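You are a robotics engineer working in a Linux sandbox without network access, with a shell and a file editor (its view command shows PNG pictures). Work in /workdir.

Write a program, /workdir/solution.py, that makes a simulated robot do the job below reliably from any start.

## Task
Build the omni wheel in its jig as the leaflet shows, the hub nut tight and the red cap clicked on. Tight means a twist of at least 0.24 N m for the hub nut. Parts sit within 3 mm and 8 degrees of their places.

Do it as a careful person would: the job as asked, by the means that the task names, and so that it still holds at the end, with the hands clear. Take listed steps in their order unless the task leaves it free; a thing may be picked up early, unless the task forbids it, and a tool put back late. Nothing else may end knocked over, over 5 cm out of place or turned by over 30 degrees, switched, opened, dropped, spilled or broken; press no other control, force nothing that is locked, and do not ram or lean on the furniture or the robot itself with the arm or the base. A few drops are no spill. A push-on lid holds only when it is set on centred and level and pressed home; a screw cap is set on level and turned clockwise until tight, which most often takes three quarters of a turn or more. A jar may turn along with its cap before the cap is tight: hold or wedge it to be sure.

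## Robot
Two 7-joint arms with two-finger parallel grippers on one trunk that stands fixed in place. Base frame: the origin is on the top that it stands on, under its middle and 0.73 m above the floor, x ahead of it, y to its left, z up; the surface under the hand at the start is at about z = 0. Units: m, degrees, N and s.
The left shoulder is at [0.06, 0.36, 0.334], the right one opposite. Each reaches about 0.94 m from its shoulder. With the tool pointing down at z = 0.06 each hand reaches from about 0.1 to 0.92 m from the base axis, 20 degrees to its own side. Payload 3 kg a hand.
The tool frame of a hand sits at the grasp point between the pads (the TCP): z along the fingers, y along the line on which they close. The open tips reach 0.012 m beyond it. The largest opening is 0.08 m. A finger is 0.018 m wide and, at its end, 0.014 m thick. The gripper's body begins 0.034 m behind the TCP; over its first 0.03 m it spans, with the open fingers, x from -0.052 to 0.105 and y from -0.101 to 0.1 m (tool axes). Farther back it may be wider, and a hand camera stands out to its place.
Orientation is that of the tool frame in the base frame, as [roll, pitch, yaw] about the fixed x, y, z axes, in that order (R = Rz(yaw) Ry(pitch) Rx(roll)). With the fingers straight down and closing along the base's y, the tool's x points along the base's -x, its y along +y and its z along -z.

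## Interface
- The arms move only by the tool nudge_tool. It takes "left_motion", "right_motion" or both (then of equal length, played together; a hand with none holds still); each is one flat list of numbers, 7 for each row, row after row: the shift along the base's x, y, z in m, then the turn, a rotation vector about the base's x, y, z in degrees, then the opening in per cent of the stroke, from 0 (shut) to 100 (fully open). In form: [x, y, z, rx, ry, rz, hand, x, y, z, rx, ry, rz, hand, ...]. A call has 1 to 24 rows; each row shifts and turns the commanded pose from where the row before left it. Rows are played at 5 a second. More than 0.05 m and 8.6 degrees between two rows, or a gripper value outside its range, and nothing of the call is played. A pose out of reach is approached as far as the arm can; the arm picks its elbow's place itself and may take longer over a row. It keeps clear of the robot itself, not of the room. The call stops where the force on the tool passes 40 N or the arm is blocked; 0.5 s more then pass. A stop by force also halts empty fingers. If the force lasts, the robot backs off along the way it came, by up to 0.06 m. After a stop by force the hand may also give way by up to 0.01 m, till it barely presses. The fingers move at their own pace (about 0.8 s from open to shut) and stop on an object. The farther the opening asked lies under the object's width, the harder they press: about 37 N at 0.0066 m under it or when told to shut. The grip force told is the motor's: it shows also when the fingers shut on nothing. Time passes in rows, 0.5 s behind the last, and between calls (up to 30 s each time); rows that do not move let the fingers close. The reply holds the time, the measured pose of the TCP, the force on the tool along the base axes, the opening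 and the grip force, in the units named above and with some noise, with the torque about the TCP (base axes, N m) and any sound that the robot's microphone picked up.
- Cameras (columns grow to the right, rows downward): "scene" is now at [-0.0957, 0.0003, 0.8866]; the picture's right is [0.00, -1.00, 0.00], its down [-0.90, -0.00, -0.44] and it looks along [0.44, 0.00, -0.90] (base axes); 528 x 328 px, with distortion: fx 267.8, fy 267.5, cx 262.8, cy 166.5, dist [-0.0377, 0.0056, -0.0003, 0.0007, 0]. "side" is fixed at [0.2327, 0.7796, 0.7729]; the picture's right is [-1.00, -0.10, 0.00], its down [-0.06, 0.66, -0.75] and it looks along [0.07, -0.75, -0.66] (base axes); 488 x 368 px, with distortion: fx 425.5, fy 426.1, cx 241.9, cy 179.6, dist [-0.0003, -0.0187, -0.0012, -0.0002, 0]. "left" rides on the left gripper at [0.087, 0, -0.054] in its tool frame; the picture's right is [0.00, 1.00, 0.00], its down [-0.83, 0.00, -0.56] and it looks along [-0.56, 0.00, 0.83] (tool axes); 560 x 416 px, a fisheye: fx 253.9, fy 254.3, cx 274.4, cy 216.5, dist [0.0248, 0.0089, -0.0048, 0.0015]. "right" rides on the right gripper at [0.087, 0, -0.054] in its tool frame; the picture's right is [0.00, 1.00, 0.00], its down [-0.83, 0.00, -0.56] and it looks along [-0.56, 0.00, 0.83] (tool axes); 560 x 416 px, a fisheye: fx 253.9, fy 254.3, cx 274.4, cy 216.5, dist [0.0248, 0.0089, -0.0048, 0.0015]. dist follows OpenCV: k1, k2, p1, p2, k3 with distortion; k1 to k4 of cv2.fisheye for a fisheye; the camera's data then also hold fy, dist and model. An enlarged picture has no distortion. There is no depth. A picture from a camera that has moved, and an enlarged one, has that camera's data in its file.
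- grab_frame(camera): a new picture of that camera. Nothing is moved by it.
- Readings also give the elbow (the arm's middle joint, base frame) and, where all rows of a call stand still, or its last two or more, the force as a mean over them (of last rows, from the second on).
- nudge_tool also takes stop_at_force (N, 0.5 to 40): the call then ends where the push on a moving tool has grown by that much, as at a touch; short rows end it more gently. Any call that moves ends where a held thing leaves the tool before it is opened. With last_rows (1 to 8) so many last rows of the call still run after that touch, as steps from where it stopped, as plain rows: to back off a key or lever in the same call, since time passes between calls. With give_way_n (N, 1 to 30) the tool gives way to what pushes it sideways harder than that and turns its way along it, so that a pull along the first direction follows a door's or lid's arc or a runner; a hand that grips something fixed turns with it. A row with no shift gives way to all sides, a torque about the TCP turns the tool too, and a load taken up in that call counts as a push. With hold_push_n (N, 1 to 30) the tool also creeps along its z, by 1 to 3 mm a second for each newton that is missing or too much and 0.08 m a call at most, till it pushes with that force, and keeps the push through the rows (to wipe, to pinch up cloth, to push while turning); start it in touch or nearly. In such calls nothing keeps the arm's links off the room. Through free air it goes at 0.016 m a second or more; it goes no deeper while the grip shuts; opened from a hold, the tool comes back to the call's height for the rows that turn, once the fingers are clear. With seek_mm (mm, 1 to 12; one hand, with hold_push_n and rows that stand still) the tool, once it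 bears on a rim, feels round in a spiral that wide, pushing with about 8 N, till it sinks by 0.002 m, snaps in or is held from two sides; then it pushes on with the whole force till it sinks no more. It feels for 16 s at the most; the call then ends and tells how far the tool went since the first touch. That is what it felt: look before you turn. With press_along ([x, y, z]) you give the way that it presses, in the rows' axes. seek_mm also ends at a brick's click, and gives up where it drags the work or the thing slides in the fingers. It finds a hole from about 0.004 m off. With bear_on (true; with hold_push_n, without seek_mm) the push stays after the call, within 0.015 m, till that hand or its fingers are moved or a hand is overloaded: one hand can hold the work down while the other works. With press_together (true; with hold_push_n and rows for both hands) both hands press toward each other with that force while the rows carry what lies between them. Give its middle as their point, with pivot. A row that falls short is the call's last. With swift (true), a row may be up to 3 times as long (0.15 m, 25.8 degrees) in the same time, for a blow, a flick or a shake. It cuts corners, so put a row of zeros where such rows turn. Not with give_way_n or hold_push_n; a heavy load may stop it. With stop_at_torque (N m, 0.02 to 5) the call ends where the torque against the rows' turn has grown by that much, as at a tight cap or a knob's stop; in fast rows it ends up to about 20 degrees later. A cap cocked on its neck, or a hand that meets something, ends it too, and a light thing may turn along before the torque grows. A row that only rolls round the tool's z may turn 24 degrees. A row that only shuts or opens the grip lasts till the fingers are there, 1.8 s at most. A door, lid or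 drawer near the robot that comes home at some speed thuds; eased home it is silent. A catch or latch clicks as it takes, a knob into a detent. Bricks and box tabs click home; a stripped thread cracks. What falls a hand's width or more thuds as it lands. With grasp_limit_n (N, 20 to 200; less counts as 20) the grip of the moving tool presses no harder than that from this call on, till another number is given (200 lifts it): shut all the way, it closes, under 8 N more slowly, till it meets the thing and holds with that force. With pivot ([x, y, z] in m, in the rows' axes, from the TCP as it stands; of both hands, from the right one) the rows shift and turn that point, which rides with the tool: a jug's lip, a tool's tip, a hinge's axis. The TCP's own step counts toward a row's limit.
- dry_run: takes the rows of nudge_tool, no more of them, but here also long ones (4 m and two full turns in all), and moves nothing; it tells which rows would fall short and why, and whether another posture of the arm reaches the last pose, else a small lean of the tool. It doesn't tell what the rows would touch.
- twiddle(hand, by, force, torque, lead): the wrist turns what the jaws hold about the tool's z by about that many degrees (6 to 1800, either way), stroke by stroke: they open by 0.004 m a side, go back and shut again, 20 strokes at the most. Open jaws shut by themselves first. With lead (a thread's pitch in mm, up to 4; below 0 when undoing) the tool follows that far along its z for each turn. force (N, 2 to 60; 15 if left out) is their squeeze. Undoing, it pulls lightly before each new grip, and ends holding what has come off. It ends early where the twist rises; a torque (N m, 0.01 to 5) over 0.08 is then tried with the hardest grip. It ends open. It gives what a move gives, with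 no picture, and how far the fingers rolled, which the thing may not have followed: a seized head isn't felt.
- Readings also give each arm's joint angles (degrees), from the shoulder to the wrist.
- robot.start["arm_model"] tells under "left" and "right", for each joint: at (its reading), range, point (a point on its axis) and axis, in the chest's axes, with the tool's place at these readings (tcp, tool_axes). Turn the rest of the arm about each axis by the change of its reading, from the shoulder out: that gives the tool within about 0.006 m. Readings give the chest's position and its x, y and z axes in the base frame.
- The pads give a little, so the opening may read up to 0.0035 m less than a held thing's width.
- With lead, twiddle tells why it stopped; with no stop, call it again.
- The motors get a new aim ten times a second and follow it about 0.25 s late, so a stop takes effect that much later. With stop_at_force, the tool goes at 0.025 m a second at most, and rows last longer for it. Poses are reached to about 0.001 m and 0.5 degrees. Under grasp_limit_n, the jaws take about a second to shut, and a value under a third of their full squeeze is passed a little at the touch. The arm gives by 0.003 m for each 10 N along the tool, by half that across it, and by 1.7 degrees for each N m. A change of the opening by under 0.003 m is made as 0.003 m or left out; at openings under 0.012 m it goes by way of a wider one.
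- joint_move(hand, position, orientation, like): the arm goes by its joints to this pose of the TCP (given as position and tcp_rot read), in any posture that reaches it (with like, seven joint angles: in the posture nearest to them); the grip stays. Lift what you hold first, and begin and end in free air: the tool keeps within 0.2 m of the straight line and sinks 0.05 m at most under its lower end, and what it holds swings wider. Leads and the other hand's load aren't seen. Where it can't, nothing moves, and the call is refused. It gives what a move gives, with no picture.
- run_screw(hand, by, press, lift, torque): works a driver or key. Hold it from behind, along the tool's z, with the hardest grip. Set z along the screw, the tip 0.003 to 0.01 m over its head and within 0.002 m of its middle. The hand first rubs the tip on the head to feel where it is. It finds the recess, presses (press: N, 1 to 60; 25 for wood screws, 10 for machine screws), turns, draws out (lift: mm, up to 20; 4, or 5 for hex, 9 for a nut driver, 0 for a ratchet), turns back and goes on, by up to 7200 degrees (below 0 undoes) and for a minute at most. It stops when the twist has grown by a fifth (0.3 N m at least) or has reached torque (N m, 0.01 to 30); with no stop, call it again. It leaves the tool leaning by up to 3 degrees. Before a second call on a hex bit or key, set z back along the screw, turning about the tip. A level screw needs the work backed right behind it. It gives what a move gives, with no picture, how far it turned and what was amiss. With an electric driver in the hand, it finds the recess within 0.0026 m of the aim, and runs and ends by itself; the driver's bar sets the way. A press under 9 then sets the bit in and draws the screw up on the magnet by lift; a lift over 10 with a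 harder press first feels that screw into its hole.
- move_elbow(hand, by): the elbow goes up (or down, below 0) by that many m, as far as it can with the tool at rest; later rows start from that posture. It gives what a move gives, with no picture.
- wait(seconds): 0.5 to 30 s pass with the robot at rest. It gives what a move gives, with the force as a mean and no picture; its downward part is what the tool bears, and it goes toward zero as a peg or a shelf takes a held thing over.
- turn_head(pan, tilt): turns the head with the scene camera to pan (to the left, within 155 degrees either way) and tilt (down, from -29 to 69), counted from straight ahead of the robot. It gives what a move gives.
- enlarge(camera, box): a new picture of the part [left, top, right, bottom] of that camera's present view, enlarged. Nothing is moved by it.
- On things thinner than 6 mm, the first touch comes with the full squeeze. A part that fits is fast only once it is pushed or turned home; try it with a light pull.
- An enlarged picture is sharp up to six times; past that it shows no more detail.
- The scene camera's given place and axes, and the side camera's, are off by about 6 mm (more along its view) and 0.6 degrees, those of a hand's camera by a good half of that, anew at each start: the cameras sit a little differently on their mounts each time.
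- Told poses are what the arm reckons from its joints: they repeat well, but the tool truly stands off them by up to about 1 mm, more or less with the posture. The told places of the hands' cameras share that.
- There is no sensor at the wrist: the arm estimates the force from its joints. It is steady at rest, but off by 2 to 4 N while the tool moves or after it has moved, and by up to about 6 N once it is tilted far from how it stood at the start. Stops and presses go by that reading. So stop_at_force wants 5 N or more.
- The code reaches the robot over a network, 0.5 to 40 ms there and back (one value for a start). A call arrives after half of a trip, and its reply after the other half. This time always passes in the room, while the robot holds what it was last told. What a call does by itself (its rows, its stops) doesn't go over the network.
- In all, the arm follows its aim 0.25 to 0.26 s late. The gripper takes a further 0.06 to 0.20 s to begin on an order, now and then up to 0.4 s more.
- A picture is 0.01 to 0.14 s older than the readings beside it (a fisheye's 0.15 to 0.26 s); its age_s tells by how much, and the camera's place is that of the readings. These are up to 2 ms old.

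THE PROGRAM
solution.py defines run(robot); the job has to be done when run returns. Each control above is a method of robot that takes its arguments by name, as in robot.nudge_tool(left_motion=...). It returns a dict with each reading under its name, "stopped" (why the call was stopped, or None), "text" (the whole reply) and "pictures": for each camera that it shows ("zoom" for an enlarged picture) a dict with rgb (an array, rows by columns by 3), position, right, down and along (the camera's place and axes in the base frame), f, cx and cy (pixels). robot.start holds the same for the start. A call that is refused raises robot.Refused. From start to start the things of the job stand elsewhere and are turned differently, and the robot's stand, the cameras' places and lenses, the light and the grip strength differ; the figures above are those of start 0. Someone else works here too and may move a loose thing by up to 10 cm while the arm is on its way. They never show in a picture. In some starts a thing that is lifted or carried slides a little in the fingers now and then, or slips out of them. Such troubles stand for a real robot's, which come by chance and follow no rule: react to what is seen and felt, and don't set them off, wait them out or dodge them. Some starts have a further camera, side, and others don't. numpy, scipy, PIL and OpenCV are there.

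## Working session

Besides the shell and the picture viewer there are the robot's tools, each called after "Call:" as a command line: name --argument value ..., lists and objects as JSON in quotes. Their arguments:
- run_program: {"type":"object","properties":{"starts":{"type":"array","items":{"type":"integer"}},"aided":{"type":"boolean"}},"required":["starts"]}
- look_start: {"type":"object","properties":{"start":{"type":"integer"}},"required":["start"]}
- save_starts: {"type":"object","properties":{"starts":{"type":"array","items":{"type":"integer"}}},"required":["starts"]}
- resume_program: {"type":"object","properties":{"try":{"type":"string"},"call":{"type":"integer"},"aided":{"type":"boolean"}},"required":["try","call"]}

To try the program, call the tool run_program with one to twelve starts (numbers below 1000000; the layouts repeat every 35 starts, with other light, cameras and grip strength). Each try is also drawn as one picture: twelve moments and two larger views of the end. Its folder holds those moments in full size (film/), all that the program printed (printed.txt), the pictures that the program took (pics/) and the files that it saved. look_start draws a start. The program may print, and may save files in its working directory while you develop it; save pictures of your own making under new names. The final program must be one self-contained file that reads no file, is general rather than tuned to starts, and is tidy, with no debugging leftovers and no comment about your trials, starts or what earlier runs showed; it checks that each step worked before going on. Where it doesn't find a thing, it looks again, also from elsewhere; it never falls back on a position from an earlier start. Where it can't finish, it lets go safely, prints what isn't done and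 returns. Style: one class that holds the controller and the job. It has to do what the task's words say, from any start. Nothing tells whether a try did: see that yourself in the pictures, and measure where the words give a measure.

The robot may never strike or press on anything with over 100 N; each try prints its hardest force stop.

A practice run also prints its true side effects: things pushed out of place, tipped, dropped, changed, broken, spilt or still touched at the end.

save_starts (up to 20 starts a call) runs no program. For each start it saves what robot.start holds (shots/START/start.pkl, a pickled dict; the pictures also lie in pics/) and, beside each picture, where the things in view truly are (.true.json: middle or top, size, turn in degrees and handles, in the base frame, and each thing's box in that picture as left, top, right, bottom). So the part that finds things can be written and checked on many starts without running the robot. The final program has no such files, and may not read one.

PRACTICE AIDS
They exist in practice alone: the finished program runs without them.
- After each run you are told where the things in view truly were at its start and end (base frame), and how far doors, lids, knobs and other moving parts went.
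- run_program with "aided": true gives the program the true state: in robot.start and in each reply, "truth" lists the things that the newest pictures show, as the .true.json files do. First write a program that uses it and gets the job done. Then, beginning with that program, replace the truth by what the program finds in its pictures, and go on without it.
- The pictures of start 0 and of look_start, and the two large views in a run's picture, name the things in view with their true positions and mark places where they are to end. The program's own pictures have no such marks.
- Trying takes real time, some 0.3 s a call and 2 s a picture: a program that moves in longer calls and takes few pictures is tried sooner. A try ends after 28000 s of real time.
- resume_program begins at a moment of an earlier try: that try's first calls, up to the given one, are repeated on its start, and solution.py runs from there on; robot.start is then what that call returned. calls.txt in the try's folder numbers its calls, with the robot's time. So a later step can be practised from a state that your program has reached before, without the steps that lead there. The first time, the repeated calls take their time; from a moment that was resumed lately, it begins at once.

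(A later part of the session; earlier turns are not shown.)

```bash
cd /workdir && ls -la . src dev tmp runs | head -150 && cat src/a_geom.py src/b_shapes.py
```

```text
.:
total 48
drwxr-xr-x 10 agent agent 4096 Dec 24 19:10 .
drwxr-xr-x 22 root  root  4096 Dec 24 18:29 ..
drwxr-xr-x  2 agent agent 4096 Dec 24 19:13 dev
drwxr-xr-x  3 agent agent 4096 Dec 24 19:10 old
drwxr-xr-x  2 agent agent 4096 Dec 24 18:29 pics
drwxr-xr-x 22 agent agent 4096 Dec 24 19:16 runs
drwxr-xr-x 37 agent agent 4096 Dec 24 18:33 shots
-rw-r--r--  1 agent agent 7417 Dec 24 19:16 solution.py
drwxr-xr-x  2 agent agent 4096 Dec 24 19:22 src
drwxr-xr-x  3 agent agent 4096 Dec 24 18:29 start0
drwxr-xr-x  2 agent agent 4096 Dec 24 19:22 tmp

dev:
total 40
drwxr-xr-x  2 agent agent 4096 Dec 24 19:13 .
drwxr-xr-x 10 agent agent 4096 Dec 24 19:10 ..
-rw-r--r--  1 agent agent 2108 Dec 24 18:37 e1.py
-rw-r--r--  1 agent agent 1408 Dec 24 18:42 e2.py
-rw-r--r--  1 agent agent 2876 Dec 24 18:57 e3.py
-rw-r--r--  1 agent agent 1594 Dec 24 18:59 e4.py
-rw-r--r--  1 agent agent  715 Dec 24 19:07 e5.py
-rw-r--r--  1 agent agent 1463 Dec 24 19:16 e6.py
-rw-r--r--  1 agent agent 2648 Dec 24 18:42 kin.py
-rw-r--r--  1 agent agent 3306 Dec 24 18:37 lib.py

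runs:
total 88
drwxr-xr-x 22 agent agent 4096 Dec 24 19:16 .
drwxr-xr-x 10 agent agent 4096 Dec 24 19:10 ..
drwxr-xr-x  4 agent agent 4096 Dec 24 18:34 003_start0
drwxr-xr-x  4 agent agent 4096 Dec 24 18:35 004_start0
drwxr-xr-x  4 agent agent 4096 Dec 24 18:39 005_start0
drwxr-xr-x  4 agent agent 4096 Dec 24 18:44 006_start0
drwxr-xr-x  4 agent agent 4096 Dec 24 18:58 007_start0
drwxr-xr-x  4 agent agent 4096 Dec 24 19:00 008_start0
drwxr-xr-x  4 agent agent 4096 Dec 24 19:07 009_start0
drwxr-xr-x  4 agent agent 4096 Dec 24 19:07 009_start12
drwxr-xr-x  4 agent agent 4096 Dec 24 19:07 009_start2
drwxr-xr-x  4 agent agent 4096 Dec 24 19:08 010_start39
drwxr-xr-x  4 agent agent 4096 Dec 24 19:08 010_start43
drwxr-xr-x  4 agent agent 4096 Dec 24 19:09 010_start44
drwxr-xr-x  4 agent agent 4096 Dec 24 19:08 010_start46
drwxr-xr-x  4 agent agent 4096 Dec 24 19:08 010_start49
drwxr-xr-x  4 agent agent 4096 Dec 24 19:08 010_start51
drwxr-xr-x  4 agent agent 4096 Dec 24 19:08 010_start57
drwxr-xr-x  4 agent agent 4096 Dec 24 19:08 010_start60
drwxr-xr-x  4 agent agent 4096 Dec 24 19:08 010_start66
drwxr-xr-x  4 agent agent 4096 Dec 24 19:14 011_start0
drwxr-xr-x  4 agent agent 4096 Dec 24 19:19 012_start0

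src:
total 44
drwxr-xr-x  2 agent agent  4096 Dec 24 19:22 .
drwxr-xr-x 10 agent agent  4096 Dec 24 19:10 ..
-rw-r--r--  1 agent agent  2245 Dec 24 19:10 a_geom.py
-rw-r--r--  1 agent agent  9345 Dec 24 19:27 b_shapes.py
-rw-r--r--  1 agent agent 12231 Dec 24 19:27 c_vision.py
-rw-r--r--  1 agent agent  5876 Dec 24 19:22 d_arm.py

tmp:
total 103764
drwxr-xr-x  2 agent agent     4096 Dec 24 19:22 .
drwxr-xr-x 10 agent agent     4096 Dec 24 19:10 ..
-rw-r--r--  1 agent agent  2226217 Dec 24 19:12 a.png
-rw-r--r--  1 agent agent  1962309 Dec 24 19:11 b.png
-rw-r--r--  1 agent agent  1435436 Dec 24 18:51 c.png
-rw-r--r--  1 agent agent      276 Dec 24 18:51 cal.pkl
-rw-r--r--  1 agent agent  1964699 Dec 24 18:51 d.png
-rw-r--r--  1 agent agent      462 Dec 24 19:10 ds.py
-rw-r--r--  1 agent agent     1143 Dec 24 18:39 geo1.py
-rw-r--r--  1 agent agent     6428 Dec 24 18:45 geo2.py
-rw-r--r--  1 agent agent     1055 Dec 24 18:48 geo3.py
-rw-r--r--  1 agent agent     3081 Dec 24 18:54 geo4.py
-rw-r--r--  1 agent agent     2924 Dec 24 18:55 geo5.py
-rw-r--r--  1 agent agent     3642 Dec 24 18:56 geo6.py
-rw-r--r--  1 agent agent      478 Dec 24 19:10 h1.py
-rw-r--r--  1 agent agent     1711 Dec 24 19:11 h2.py
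-rw-r--r--  1 agent agent     1200 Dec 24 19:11 h3.py
-rw-r--r--  1 agent agent     1238 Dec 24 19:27 h4.py
-rw-r--r--  1 agent agent     5954 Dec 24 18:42 lk.py
-rw-r--r--  1 agent agent  3124769 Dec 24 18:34 m0.png
-rw-r--r--  1 agent agent  3098172 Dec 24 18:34 m1.png
-rw-r--r--  1 agent agent  2978244 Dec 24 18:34 m2.png
-rw-r--r--  1 agent agent      618 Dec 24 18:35 mm.py
-rw-r--r--  1 agent agent      551 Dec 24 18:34 mont.py
-rw-r--r--  1 agent agent      293 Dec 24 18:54 mount.pkl
-rw-r--r--  1 agent agent      726 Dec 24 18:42 t1.py
-rw-r--r--  1 agent agent     1041 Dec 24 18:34 tr.py
-rw-r--r--  1 agent agent 89356979 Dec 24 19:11 v.pkl
"""Builds the omni wheel of the leaflet in its jig.

Lengths are in metres and angles in degrees, except that shapes are drawn in millimetres.
A pose is a 4 x 4 matrix; a twist is a shift and a rotation vector (in radians) in one array.
"""
import itertools
from types import SimpleNamespace as Record

import cv2
import numpy as np
from scipy.optimize import least_squares
from scipy.spatial.transform import Rotation

MM = 0.001
DEG = np.pi / 180


# ------------------------------------------------------------------ poses

def spin(axis, degrees):
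    """Rotation matrices about the x (0), y (1) or z (2) axis."""
    angle = np.radians(np.asarray(degrees, float))
    i, j = (axis + 1) % 3, (axis + 2) % 3
    out = np.zeros(angle.shape + (3, 3))
    out[..., axis, axis] = 1
    out[..., i, i] = out[..., j, j] = np.cos(angle)
    out[..., j, i] = np.sin(angle)
    out[..., i, j] = -np.sin(angle)
    return out


def pose(x=0.0, y=0.0, z=0.0, yaw=0.0, pitch=0.0, roll=0.0):
    return frame((x, y, z), spin(2, yaw) @ spin(1, pitch) @ spin(0, roll))


def frame(origin, axes):
    out = np.eye(4)
    out[:3, :3], out[:3, 3] = axes, origin
    return out


def inverse(T):
    return frame(-T[:3, :3].T @ T[:3, 3], T[:3, :3].T)


def carry(T, points):
    return np.asarray(points) @ T[:3, :3].T + T[:3, 3]


def twisted(T, twist):
    """The pose T after a twist in its own axes."""
    return T @ frame(twist[:3], Rotation.from_rotvec(twist[3:]).as_matrix())


def twist_between(A, B):
    step = inverse(A) @ B
    return np.r_[step[:3, 3], Rotation.from_matrix(step[:3, :3]).as_rotvec()]


def raised(T, height):
    return pose(z=height) @ T


def yaw_of(T):
    return np.degrees(np.arctan2(T[1, 0], T[0, 0]))


def tilt_of(T):
    return np.degrees(np.arccos(np.clip(T[2, 2], -1, 1)))


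def apart(A, B):
    """The distance between two poses as seen from above."""
    return np.hypot(*(A[:2, 3] - B[:2, 3]))


def spread(x=0.0, y=0.0, z=0.0, roll=0.0, pitch=0.0, yaw=0.0):
    """A size for each part of a twist, from millimetres and degrees."""
    return np.array([x * MM, y * MM, z * MM, roll * DEG, pitch * DEG, yaw * DEG])


def unit(vectors):
    return vectors / (np.linalg.norm(vectors, axis=-1, keepdims=True) + 1e-12)


# ------------------------------------------------------------------ shapes, in millimetres

def line(a, b, pitch=2.0):
    """Edge samples: rows of a point and the edge's direction there."""
    a, b = np.array(a, float), np.array(b, float)
    count = max(2, int(np.linalg.norm(b - a) / pitch))
    points = a + (np.arange(count)[:, None] + 1) / (count + 1) * (b - a)
    return np.hstack([points, np.tile(unit(b - a), (count, 1))])


def arc(radius, z, pitch=2.0, first=0, last=360, x=0, y=0):
    count = max(8, int(radius * (last - first) * DEG / pitch))
    angle = np.radians(first + (np.arange(count) + 0.5) / count * (last - first))
    c, s = np.cos(angle), np.sin(angle)
    return np.stack([x + radius * c, y + radius * s, z + 0 * c, -s, c, 0 * c], 1)


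def moved(edges, T):
    return np.hstack([carry(T, edges[:, :3] * MM) / MM, edges[:, 3:] @ T[:3, :3].T])


def fourfold(*edges):
    return np.vstack([moved(np.vstack(edges), pose(yaw=90 * k)) for k in range(4)])


def square(half, z, pitch=2.0):
    return fourfold(line((half, -half, z), (half, half, z), pitch))


def contour(heights, radii, eye):
    """The two sides of a round body about z, as the eye sees them."""
    radii = radii + 0 * heights
    slope = np.gradient(radii, heights)
    cosine = (radii + slope * (eye[2] - heights)) / max(np.hypot(eye[0], eye[1]), 1e-6)
    sides = []
    for sign in (1, -1):
        angle = np.arctan2(eye[1], eye[0]) + sign * np.arccos(np.clip(cosine, -1, 1))
        points = np.stack([radii * np.cos(angle), radii * np.sin(angle), heights], 1)
        sides.append(np.hstack([points, unit(np.gradient(points, axis=0))])[np.abs(cosine) < 1])
    return np.vstack(sides)


def outside(*excess):
    """The signed distance from a body, given by how far a point lies beyond each of its bounds."""
    return np.sqrt(sum(np.maximum(e, 0) ** 2 for e in excess)) + np.minimum(np.max(excess, 0), 0)


def block(P, x, y, low, high):
    return outside(np.abs(P[..., 0]) - x, np.abs(P[..., 1]) - y, np.maximum(low - P[..., 2], P[..., 2] - high))


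def drum(P, radius, low, high):
    return outside(np.hypot(P[..., 0], P[..., 1]) - radius, np.maximum(low - P[..., 2], P[..., 2] - high))


def make_shape(edges, solid, rounds=(), period=90):
    """A rigid body: its sharp edges, its signed distance, its round sides (heights, radii, pose)
    and the turn about z after which it looks the same (0 for a round one)."""
    edges = np.vstack(edges)
    points = edges[:, :3] * MM
    middle = (points.min(0) + points.max(0)) / 2
    return Record(edges=edges, points=points, rounds=rounds, period=period, middle=middle,
                  radius=np.linalg.norm(points - middle, axis=1).max(),
                  distance=lambda P: solid(P / MM) * MM)


def joined(members, period):
    """One shape made of shapes at poses."""
    inward = [(shape, inverse(place)) for shape, place in members]
    return make_shape([moved(shape.edges, place) for shape, place in members],
                      lambda P: np.min([shape.distance(carry(T, P * MM)) for shape, T in inward], 0) / MM,
                      [(heights, radii, place @ T) for shape, place in members for heights, radii, T in shape.rounds],
                      period)


def hidden_by(shape, points, eye):
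    """Which of the points the body hides from the eye."""
    ray, gone = unit(eye - points), np.full(len(points), 0.8 * MM)
    hidden, going = np.zeros(len(points), bool), np.arange(len(points))
    end = np.minimum(np.linalg.norm(eye - points, axis=1), ((shape.middle - points) * ray).sum(1) + shape.radius)
    while len(going):
        gap = shape.distance(points[going] + gone[going, None] * ray[going])
        hidden[going] = gap < -0.08 * MM
        gone[going] += np.maximum(gap, 0.03 * shape.radius)
        going = going[~hidden[going] & (gone[going] < end[going])]
    return hidden


def outline(shape, eye, most=None):
    """The points and directions of the body's edges that the eye sees."""
    edges = np.vstack([shape.edges] + [moved(contour(heights, radii, carry(inverse(T), eye) / MM), T)
                                       for heights, radii, T in shape.rounds])
    edges = edges[::len(edges) // most + 1] if most else edges
    edges = edges[~hidden_by(shape, edges[:, :3] * MM, eye)]
    return edges[:, :3] * MM, edges[:, 3:]


def jig_shape():
    screws = fourfold(arc(3.8, 17.2, x=59.7, y=59.7))
    return make_shape([square(70, 16, 4), square(70, 0, 8), square(18.7, 16), screws],
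                      lambda P: np.maximum(block(P, 70, 70, 0, 16), -block(P, 18.7, 18.7, 8, 20)))


def hub_shape():
    """A square foot, a square post and a threaded stud."""
    edges = [square(18, 8), square(18, 0.2), square(7.9, 79.6, 1), arc(4.15, 92, 1),
             fourfold(line((7.8, 7.8, 8), (7.8, 7.8, 79)))]
    return make_shape(
        edges, lambda P: np.min([block(P, 18, 18, 0, 8), block(P, 7.7, 7.7, 0, 79.6), drum(P, 4.15, 0, 92)], 0),
        [(np.arange(81, 91.0), 5.0, pose())])


def plate_shape(hole_turn, is_cover):
    """A disc with four bays and a square hole: a carrier has slots for the axles, a cover has a boss."""
    thick, top = (10.5, 20.5) if is_cover else (15.5, 15.5)
    edges = [moved(square(8.38, top, 1.5), pose(yaw=hole_turn))]
    for z, pitch in ((thick, 2.0), (0.1, 4.0)):
        edges.append(fourfold(line((29.05, -20, z), (29.05, 20, z), pitch), arc(53, z, pitch, 23, 67),
                              *[line((29, y, z), (49, y, z), pitch) for y in (-20, 20)]))
    if is_cover:
        edges += [arc(15.9, top), arc(15.9, thick)]
    else:
        for y in (-1, 1):
            edges.append(fourfold(line((39.2, 25.3 * y, top), (44.8, 25.3 * y, top), 1.5),
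                                  *[line((x, 20 * y, top), (x, 25.3 * y, top), 1.5) for x in (39.2, 44.8)]))
    hole_axes = spin(2, hole_turn)

    def solid(P):
        far, near = np.abs(P[..., :2]).max(-1), np.abs(P[..., :2]).min(-1)
        body = np.maximum(drum(P, 53, 0, thick), -outside(29 - far, near - 20))
        body = np.minimum(body, drum(P, 15.9, 0, top))
        return np.maximum(body, -block(P @ hole_axes, 8.4, 8.4, -50, 50))

    return make_shape(edges, solid)


def roller_shape():
    """A barrel on an axle along y; its origin is its middle."""
    lying = pose(roll=-90)
    along = np.linspace(-18, 18, 25)

    def girth(y):
        return 12 - 3.5 * (y / 19.3) ** 2

    def solid(P):
        r, y = np.hypot(P[..., 0], P[..., 2]), np.abs(P[..., 1])
        return np.minimum(outside(r + 0.1 - girth(np.minimum(y, 19.3)), y - 19.3), outside(r - 2.4, y - 24.3))

    ends = [moved(arc(r, sign * y, 1.5), lying) for r, y in ((8.5, 19.3), (2.5, 24.3)) for sign in (1, -1)]
    axle = [(sign * np.arange(20.5, 24), 2.5, lying) for sign in (1, -1)]
    return make_shape(ends, solid, [(along, girth(along), lying)] + axle, period=180)


def nut_shape():
    """A knurled nut with a knob for the cap."""
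    return make_shape([arc(17.4, 13), arc(17.7, 0.2), arc(7, 21, 1.5), arc(8, 20, 1.5)],
                      lambda P: np.minimum(drum(P, 17.4, 0, 13), drum(P, 8, 0, 20)),
                      [(np.arange(1, 13.0, 2), 17.8, pose()), (np.arange(14, 20.0, 1.5), 8.0, pose())], period=0)


def cap_shape():
    return make_shape([arc(12.95, 13.8, 1.5), arc(12.95, 0.1, 1.5)], lambda P: drum(P, 12.95, 0, 13.8),
                      [(np.arange(1, 13.0, 1.5), 13.0, pose())], period=0)


def rack_shape():
    """The rollers' holder: two pairs of rails along x on a board."""
    rails = [(sign * near, sign * (near + 5)) for near in (13, 58) for sign in (1, -1)]
    edges = [line((-99.5, y, 22.5), (99.5, y, 22.5), 5) for rail in rails for y in rail]
    edges += [line((x, a, 22.5), (x, b, 22.5), 1.0) for a, b in rails for x in (-99.5, 99.5)]
    edges += [line((x, -58, 3), (x, 58, 3), 2) for x in (-99.5, 99.5)]

    def solid(P):
        folded = np.stack([P[..., 0], np.abs(np.abs(P[..., 1]) - 38) - 22.5, P[..., 2]], -1)
        return np.minimum(block(folded, 99.4, 2.4, 0, 22.4), block(P, 99.4, 65, 0, 2.9))

    return make_shape(edges, solid, period=180)


def leaflet_shape():
    """A board that leans back on its stand and faces -y, with the lines of its print."""
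    face = spin(0, 60)

    def on_face(*corners):
        corners = [face @ (x, y, 0) + (0, -96.5, 1) for x, y in corners]
        return [line(a, b, 6) for a, b in zip(corners, corners[1:])]

    edges = on_face((-209, 0), (209, 0), (209, 304), (-209, 304), (-209, 0))
    for x in np.linspace(-200.5, 200.5, 5):
        edges += on_face((x, 10), (x, 274))
    for y in np.linspace(10, 274, 4):
        edges += on_face((-200, y), (200, y))
    edges += on_face((116, 13), (184, 13), (184, 83), (116, 83), (116, 13))
    edges += on_face((-168, 263), (-106, 242), (-131, 199), (-196, 218), (-168, 263))
    return make_shape(edges, lambda P: np.maximum(block(P, 210, 96.5, 0, 265), (P + (0, 96.5, 0)) @ face[:, 2]),
                      period=360)


def fingers_shape(gap):
    """The two fingers in the tool's frame, as something that blocks the view."""
    half = gap / 2 / MM

    def solid(P):
        y = np.abs(P[..., 1]) - half
        return outside(np.abs(P[..., 0]) - 10, np.maximum(-y, y - 17 + 0.25 * P[..., 2]), np.abs(P[..., 2] + 14) - 26)

    return make_shape([square(half + 25, z, 20) for z in (12, -40)], solid)
```

```bash
cd /workdir && cat src/c_vision.py src/d_arm.py
```

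```text
# ------------------------------------------------------------------ pictures

def told_camera(data):
    axes = Rotation.from_matrix(np.stack([data[k] for k in ("right", "down", "along")], 1))
    return frame(data["position"], axes.as_matrix())


def make_view(lens, camera):
    """A camera at a pose; the lens is the data that comes with its pictures."""
    return Record(lens=lens, camera=camera, size=np.array(lens["rgb"].shape[1::-1]))


def make_picture(lens, camera):
    picture = make_view(lens, camera)
    picture.smooth = cv2.GaussianBlur(lens["rgb"].astype(np.float32), (0, 0), 0.9)
    grain = np.linalg.norm(picture.smooth[::3, 2:] - picture.smooth[::3, :-2], axis=2)
    picture.grain = max(float(np.median(grain[grain > 0])) / 2, 0.3) if grain.any() else 0.3
    return picture


def project(view, points):
    local = carry(inverse(view.camera), points)
    x, y, z = local[..., 0], local[..., 1], local[..., 2]
    model, k = view.lens.get("model"), view.lens.get("dist")
    if model == "fisheye":
        r = np.hypot(x, y) + 1e-12
        t = np.arctan2(r, z)
        scale = t * (1 + t**2 * (k[0] + t**2 * (k[1] + t**2 * (k[2] + t**2 * k[3])))) / r
        x, y, seen = x * scale, y * scale, t < 1.08
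    else:
        seen = z > 0.3 * np.hypot(x, y)
        x, y = x / np.where(seen, z, 1), y / np.where(seen, z, 1)
        if model == "radial":
            r2 = x * x + y * y
            scale = 1 + r2 * (k[0] + r2 * (k[1] + r2 * k[4]))
            x, y = (x * scale + 2 * k[2] * x * y + k[3] * (r2 + 2 * x * x),
                    y * scale + 2 * k[3] * x * y + k[2] * (r2 + 2 * y * y))
    f = view.lens["f"]
    pixels = np.stack([f * x + view.lens["cx"], view.lens.get("fy", f) * y + view.lens["cy"]], -1)
    return np.where(seen[..., None], pixels, -1e4)


def shows(view, pixels, border=3):
    return ((pixels > border) & (pixels < view.size - 1 - border)).all(-1)


def sample(picture, pixels):
    """The colours at a two-dimensional array of pixels."""
    return cv2.remap(picture.smooth, pixels.astype(np.float32), None, cv2.INTER_CUBIC,
                     borderMode=cv2.BORDER_REPLICATE)


def edges_in(picture, shape, place, others=()):
    """The shape's visible edges in the picture: their pixels and normals, how they move with a
    twist of the shape, and the share of them that the other things leave to be seen."""
    eye = picture.camera[:3, 3]
    local, along = outline(shape, carry(inverse(place), eye))
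    points = carry(place, local)
    pixels = project(picture, points)
    keep = shows(picture, pixels)
    for other, its_place in others:
        keep &= ~hidden_by(other, carry(inverse(its_place), points), carry(inverse(its_place), eye))
    local, along, points, pixels = local[keep], along[keep], points[keep], pixels[keep]
    flow = np.stack([project(picture, points + 1e-5 * axis) - pixels for axis in place[:3, :3].T], -1) / 1e-5
    tangent = unit(np.einsum("nij,nj->ni", flow, along))
    normal = np.stack([-tangent[:, 1], tangent[:, 0]], 1)
    shift = np.einsum("ni,nij->nj", normal, flow)
    return pixels, normal, np.hstack([shift, np.cross(local, shift)]), keep.sum() / max(len(keep), 1)


def colour_steps(picture, pixels, normal, reach):
    """The colour steps along each normal: offsets, and strengths from 0 (no step) to 1."""
    offsets = np.arange(-reach - 1.5, reach + 1.6, 0.5)
    tangent = np.stack([normal[:, 1], -normal[:, 0]], 1)
    across = pixels[:, None] + offsets[:, None] * normal[:, None]
    profile = sum(sample(picture, across + k * tangent[:, None]) for k in (-3, -1.5, 0, 1.5, 3)) / 5
    slope = np.linalg.norm(profile[:, 2:] - profile[:, :-2], axis=-1)
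    before, here, after = slope[:, :-2], slope[:, 1:-1], slope[:, 2:]
    peak = (here > before) & (here >= after) & shows(picture, across[:, 2:-2])
    fine = np.where(peak, 0.25 * (after - before) / np.maximum(2 * here - before - after, 1e-6), 0)
    return offsets[2:-2] + fine, peak * here**2 / (here**2 + (3 * picture.grain) ** 2)


def search(picture, shape, place, span, others):
    """The best pose on a grid of twists within the span, from coarse to fine."""
    pixels, normal, jacobian, _ = edges_in(picture, shape, place, others)
    free = np.flatnonzero(span)
    if len(pixels) < 10 or not len(free):
        return place
    sway = np.sqrt((jacobian[:, free] ** 2).mean(0)) * span[free]
    pitch = max(1.0, (np.prod(2 * np.maximum(sway, 1)) / 12000) ** (1 / len(free)))
    counts = np.ceil(sway / pitch).astype(int)
    grid = np.stack(np.meshgrid(*[np.linspace(-s, s, 2 * n + 1) for s, n in zip(span[free], counts)]), -1)
    grid = grid.reshape(-1, len(free))
    moves = (grid @ jacobian[:, free].T).astype(np.float32)
    _, strength = colour_steps(picture, pixels, normal, np.ceil(np.abs(moves).max()) + 1)
    width = 2 * max(0.8, 0.7 * pitch)
    table = strength.copy()
    for k in range(1, min(int(3 * width) + 1, table.shape[1])):
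        fade = np.exp(-0.5 * (k / width) ** 2)
        table[:, k:] = np.maximum(table[:, k:], fade * strength[:, :-k])
        table[:, :-k] = np.maximum(table[:, :-k], fade * strength[:, k:])
    columns = np.rint(2 * moves).astype(int) + table.shape[1] // 2
    twist = np.zeros(6)
    twist[free] = grid[table[np.arange(len(pixels)), columns].sum(1).argmax()]
    place = twisted(place, twist)
    return search(picture, shape, place, span * 0.4, others) if pitch > 2 else place


def fit(picture, shape, prior, span, sigma=None, others=()):
    """Searches the span round the prior pose, then refines by robust least squares; sigma tells
    how far the pose may leave the prior. The score is the share of the visible edges that the
    picture bears out."""
    place = search(picture, shape, prior, span, others)
    firmness = 1 / np.maximum(span if sigma is None else sigma, 1e-6) ** 2
    for widths in ((2.5, 2.0, 1.5), (1.3, 1.0, 0.8, 0.8)):
        pixels, normal, jacobian, cover = edges_in(picture, shape, place, others)
        if len(pixels) < 10:
            return Record(pose=prior, information=np.zeros((6, 6)), score=0.0, cover=0.0)
        offsets, strength = colour_steps(picture, pixels, normal, 3 * np.ceil(widths[0]))
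        twist, rows = np.zeros(6), np.arange(len(pixels))
        for width in widths:
            weight = strength * np.exp(-0.5 * ((offsets - (jacobian @ twist)[:, None]) / width) ** 2)
            best = weight.argmax(1)
            weighted = jacobian.T * weight[rows, best] / 4
            information = weighted @ jacobian
            twist = np.linalg.solve(information + np.diag(firmness),
                                    weighted @ offsets[rows, best] + firmness * twist_between(place, prior))
        place = twisted(place, twist)
    return Record(pose=place, information=information, score=weight[rows, best].mean(), cover=cover)


def colour_at(picture, shape, place):
    """The name of the colour that the picture shows within the shape."""
    inner = shape.middle + (shape.points - shape.middle) * (0.7, 0.7, 1)
    red, green, blue = np.log(np.median(sample(picture, project(picture, carry(place, inner))[None])[0], 0).clip(0) + 4)
    hues = {"grey": (0, 0.05), "blue": (-0.45, 0.5), "yellow": (0.15, -0.8), "red": (0.9, 0)}
    return min(hues, key=lambda name: np.hypot(hues[name][0] - red + green, hues[name][1] - blue + green))


def make_plan(pictures, low, high, pitch):
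    """One picture of the table between two corners, as if taken straight down from the same place.
    Its maps tell for eight directions how clearly an edge runs that way."""
    eye = pictures[0].camera[:3, 3]
    x, y = np.meshgrid(np.arange(low[0], high[0], pitch), np.arange(high[1], low[1], -pitch))
    ground = np.stack([x, y, 0 * x], -1)
    total, weights = np.zeros(ground.shape, np.float32), np.zeros(x.shape, np.float32)
    for picture in pictures:
        pixels = project(picture, ground).astype(np.float32)
        weight = np.clip(np.minimum(pixels, picture.size - 1 - pixels).min(-1), 0, 20).astype(np.float32)
        total += weight[..., None] * cv2.remap(picture.lens["rgb"], pixels, None, cv2.INTER_LINEAR)
        weights += weight
    lens = {"rgb": total / np.maximum(weights, 1e-6)[..., None], "f": eye[2] / pitch,
            "cx": (eye[0] - low[0]) / pitch, "cy": (high[1] - eye[1]) / pitch}
    plan = make_picture(lens, frame(eye, spin(0, 180)))
    plan.grain = float(np.median([picture.grain for picture in pictures]))
    plan.open = cv2.erode((weights > 0).astype(np.uint8), np.ones((9, 9), np.uint8))
    gx, gy = (cv2.Sobel(plan.smooth, cv2.CV_32F, *order, scale=0.125) for order in ((1, 0), (0, 1)))
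    xx, yy, xy = (cv2.GaussianBlur((a * b).sum(2), (0, 0), 1.0) for a, b in ((gx, gx), (gy, gy), (gx, gy)))
    scale = plan.open / (xx + yy + (2 * plan.grain) ** 2)
    plan.maps = [(255 * np.clip(((yy - xx) * np.cos(a) + 2 * xy * np.sin(a)) * scale, 0, 1) ** 2).astype(np.uint8)
                 for a in np.arange(8) * np.pi / 4]
    return plan


def rule_out(plan, points):
    """Marks what the hull of these points hides as no place to look for things."""
    points = points[points[:, 2] < 0.85 * plan.camera[2, 3]]
    pixels = project(plan, points)
    pixels = pixels[pixels[:, 0] > -1e4]
    if len(pixels) > 2:
        cv2.fillConvexPoly(plan.open, cv2.convexHull(pixels.astype(np.int32)), 0)


def hunt(plan, shape, rest, low, high, count):
    """The likeliest poses of a shape in a plan view, between two corners; rest is its pose
    before it is turned about z and shifted."""
    eye, pitch = plan.camera[:3, 3], plan.camera[2, 3] / plan.lens["f"]
    slack = np.clip(shape.radius / 20, 1.6 * pitch, 8 * MM)
    brush = cv2.getStructuringElement(cv2.MORPH_ELLIPSE, (2 * int(round(slack / pitch)) + 1,) * 2)
    maps = [cv2.dilate(m, brush).astype(np.int16) for m in plan.maps]
    maps = [maps[k] - maps[k - 4] // 2 for k in range(8)]
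    sweep = np.linalg.norm((shape.points @ rest[:3, :3].T)[:, :2], axis=1).max()
    period = shape.period if abs(rest[2, 2]) > 0.99 else 360
    yaws = np.linspace(0, period, int(period * DEG * sweep / (2 * slack)) + 1, endpoint=False)
    xs, ys = (np.arange(a, b, 1.5 * slack) for a, b in zip(low, high))
    scores = np.zeros((len(yaws), len(ys), len(xs)), np.float32)
    blocks = [np.array_split(np.arange(len(v)), int(np.ptp(v) / (0.35 * eye[2])) + 1) for v in (ys, xs)]
    for (k, yaw), rows, columns in itertools.product(enumerate(yaws), *blocks):
        turned, middle = pose(yaw=yaw) @ rest, np.array([xs[columns].mean(), ys[rows].mean(), 0])
        points, along = outline(shape, carry(inverse(turned), eye - middle), 160)
        points, along = carry(turned, points), along @ turned[:3, :3].T
        run = project(plan, middle + points + MM * along) - project(plan, middle + points)
        ways = np.rint(np.arctan2(-run[:, 1], run[:, 0]) * 8 / np.pi).astype(int) % 8
        zoom = plan.lens["f"] / np.maximum(eye[2] - points[:, 2:], 0.05)
        u = np.rint(plan.lens["cx"] + zoom * (xs[columns] + points[:, :1] - eye[0])).astype(int)
        v = np.rint(plan.lens["cy"] - zoom * (ys[rows] + points[:, 1:2] - eye[1])).astype(int)
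        u, v = np.clip(u, 0, plan.size[0] - 1), np.clip(v, 0, plan.size[1] - 1)
        total = sum(maps[way][np.ix_(b, a)].astype(np.float32) for way, a, b in zip(ways, u, v))
        scores[k, rows[0]:rows[-1] + 1, columns[0]:columns[-1] + 1] = total / max(len(ways), 15) / 255
    spots = project(plan, np.stack(np.broadcast_arrays(xs, ys[:, None], rest[2, 3] + shape.middle[2]), -1))
    best = scores.max(0) * cv2.remap(plan.open, spots.astype(np.float32), None, cv2.INTER_NEAREST)
    span, found = np.array([2 * slack, 2 * slack, 0, 0, 0, 2 * slack / sweep * (period > 0)]), []
    while len(found) < count and best.max() > 0.1:
        row, column = np.unravel_index(best.argmax(), best.shape)
        place = pose(xs[column], ys[row], 0, yaws[scores[:, row, column].argmax()])
        seen = fit(plan, joined([(shape, rest)], period), place, span)
        found.append(Record(pose=seen.pose @ rest, score=(seen.score * seen.cover + best[row, column]) / 2))
        best[np.hypot(xs - xs[column], ys[:, None] - ys[row]) < min(shape.radius, 0.03)] = 0
    return sorted(found, key=lambda seen: -seen.score)
# ------------------------------------------------------------------ the arms

MIRROR = {"left": np.array([1, -1, 1.0]), "right": np.ones(3)}
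SHOULDER = np.array([0.06, -0.36, 0.334])
UPPER_ARM = np.array([0.0825, 0, 0.316])
FOREARM = np.array([-0.0825, 0, 0.384])
WRIST = np.array([-0.088, 0, 0.207])
LOWEST = np.array([-164, -99, -164, 6, -164, -33, -209.0])
HIGHEST = np.array([164, 99, 164, 174, 164, 179, 119.0])
PARKED = np.array([0, -45, 0, 145, 0, 80, 0.0])
DOWN = pose(pitch=180)

# Balls that fill each link, as x, y, z and radius from the joint before it.
UPPER_BALLS = np.array([(0, -0.07, 0, 0.06), (0, 0, 0, 0.06), (0, 0.07, 0, 0.06),
                        (0, 0, 0.07, 0.058), (0, 0, 0.14, 0.058), (0, 0, 0.21, 0.058)])
FOREARM_BALLS = np.array([(0, -0.055, 0, 0.058), (0, 0, 0, 0.058), (0, 0.055, 0, 0.058),
                          (-0.0825, 0, 0.08, 0.058), (-0.0825, 0, 0.14, 0.058), (-0.0825, 0, 0.2, 0.06),
                          (-0.0825, 0, 0.27, 0.065), (-0.0825, 0, 0.33, 0.065)])
WRIST_BALLS = np.array([(0, -0.07, 0, 0.05), (0, 0, 0, 0.052), (0, 0.07, 0, 0.05),
                        (-0.088, 0, -0.035, 0.046), (-0.088, 0, 0.02, 0.048), (-0.088, 0, 0.075, 0.048)])
RADII = np.concatenate([UPPER_BALLS, FOREARM_BALLS, WRIST_BALLS])[:, 3]
UPPER, OUTER, FAR = slice(0, 6), slice(6, None), slice(13, None)


def forward(hand, joints):
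    """The tool's poses and the centres of the arm's balls for postures."""
    q, mirror = np.moveaxis(np.asarray(joints, float), -1, 0), MIRROR[hand]
    lifted = spin(2, q[0]) @ spin(1, q[1])
    upper = lifted @ spin(2, q[2])
    fore = upper @ spin(1, q[3])
    last = fore @ spin(2, q[4]) @ spin(1, q[5])
    elbow = SHOULDER + upper @ UPPER_ARM
    wrist = elbow + fore @ FOREARM
    tool = np.zeros(q[0].shape + (4, 4))
    tool[..., :3, :3] = last @ spin(2, q[6]) * mirror * mirror[:, None]
    tool[..., :3, 3], tool[..., 3, 3] = (wrist + last @ WRIST) * mirror, 1
    balls = [origin[..., None, :] + local[:, :3] @ np.swapaxes(axes, -1, -2) for origin, axes, local in
             ((SHOULDER, lifted, UPPER_BALLS), (elbow, fore, FOREARM_BALLS), (wrist, last, WRIST_BALLS))]
    return tool, np.concatenate(balls, -2) * mirror


def postures(hand, tool, pitch=1.5):
    """The postures within the joints' ranges that reach a pose, over a sweep of the last joint."""
    mirror = MIRROR[hand]
    q7 = np.arange(LOWEST[6], HIGHEST[6], pitch)
    last = tool[:3, :3] * mirror * mirror[:, None] @ spin(2, -q7)
    reach = tool[:3, 3] * mirror - last @ WRIST - SHOULDER
    a, b = np.linalg.norm(UPPER_ARM), np.linalg.norm(FOREARM)
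    bend = np.arctan2(UPPER_ARM[0], UPPER_ARM[2]) - np.arctan2(FOREARM[0], FOREARM[2])
    found = []
    with np.errstate(invalid="ignore"):
        q4 = np.degrees(np.arccos(((reach**2).sum(1) - a * a - b * b) / (2 * a * b)) + bend)
        in_fore, in_last = UPPER_ARM @ spin(1, q4) + FOREARM, np.einsum("nji,nj->ni", last, reach)
        for flip in (1, -1):
            x = flip * np.sqrt(in_fore[:, 0] ** 2 - in_last[:, 1] ** 2)
            q5 = np.degrees(np.arctan2(-in_last[:, 1] / in_fore[:, 0], x / in_fore[:, 0]))
            q6 = (np.degrees(np.arctan2(x, in_fore[:, 2]) - np.arctan2(in_last[:, 0], in_last[:, 2])) + 90) % 360 - 90
            upper = last @ spin(1, -q6) @ spin(2, -q5) @ spin(1, -q4)
            for lean in (1, -1):
                q1 = np.degrees(np.arctan2(lean * upper[:, 1, 2], lean * upper[:, 0, 2]))
                q2 = lean * np.degrees(np.arccos(upper[:, 2, 2]))
                q3 = np.degrees(np.arctan2(lean * upper[:, 2, 1], -lean * upper[:, 2, 0]))
                found.append(np.stack([q1, q2, q3, q4, q5, q6, q7], 1))
    found = np.concatenate(found)
    return found[((found > LOWEST) & (found < HIGHEST)).all(1)]


def hand_balls(gap):
    """Balls that fill the hand, its camera and its fingers, in the tool's frame."""
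    palm = [(0, y, z, r) for z, r, half in ((-54, 21, 80), (-78, 26, 74)) for y in np.linspace(-half, half, 9)]
    box = [(-40, y, z, 13) for y in (-11, 11) for z in (-55, -72)]
    camera = [(x, y, z, 11) for x, z in ((80, -46), (95, -56), (93, -76), (76, -66)) for y in (-6, 6)]
    strut = [(60, 0, -88, 12), (40, 0, -105, 14)]
    fingers = [(x, side * (gap / 2 / MM + y), z, r) for side in (1, -1)
               for x, y, z, r in ((-3, 7, 5, 7), (3, 7, 5, 7), (0, 8, -5, 10), (0, 12, -16, 11), (0, 15, -27, 12))]
    return np.array(palm + box + camera + strut + fingers, float) * MM


def from_segment(points, a, b):
    a, b = np.array(a), np.array(b)
    share = np.clip((points - a) @ (b - a) / ((b - a) @ (b - a)), 0, 1)
    return np.linalg.norm(points - a - share[..., None] * (b - a), axis=-1)


def from_trunk(points):
    """The distance from the robot's fixed parts: the arms' feet and columns, and the mast."""
    x, y, z = points[..., 0], np.abs(points[..., 1]), points[..., 2]
    return np.min([outside(np.hypot(x - np.clip(x, -0.05, 0.063), y - 0.354) - 0.1, z - 0.15),
                   outside(np.hypot(x - 0.06, y - 0.36) - 0.069, z - 0.334),
                   outside(np.hypot(x, y) - 0.052, z - 0.06),
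                   outside(np.abs(x + 0.02) - 0.09, y - 0.03, np.abs(z - 0.1) - 0.025),
                   from_segment(points, (0, 0, 0.1), (-0.1, 0, 0.9)) - 0.022], 0)


def between_balls(centres, radii, other_centres, other_radii):
    gaps = np.linalg.norm(centres[..., :, None, :] - other_centres[..., None, :, :], axis=-1)
    return (gaps - radii[:, None] - other_radii).min((-1, -2))


def awkwardness(joints):
    """How poor postures are: near a joint's end, the elbow swung aside, or the wrist turned over."""
    room = np.minimum(joints - LOWEST, HIGHEST - joints)
    return ((np.maximum(0, 1 - room / [25, 15, 25, 9, 12, 12, 25]) ** 2).sum(-1) * 6
            + (joints[..., 2] / 50) ** 2 + np.abs(joints[..., 4]) / 60 + (joints[..., 0] / 110) ** 4)
```

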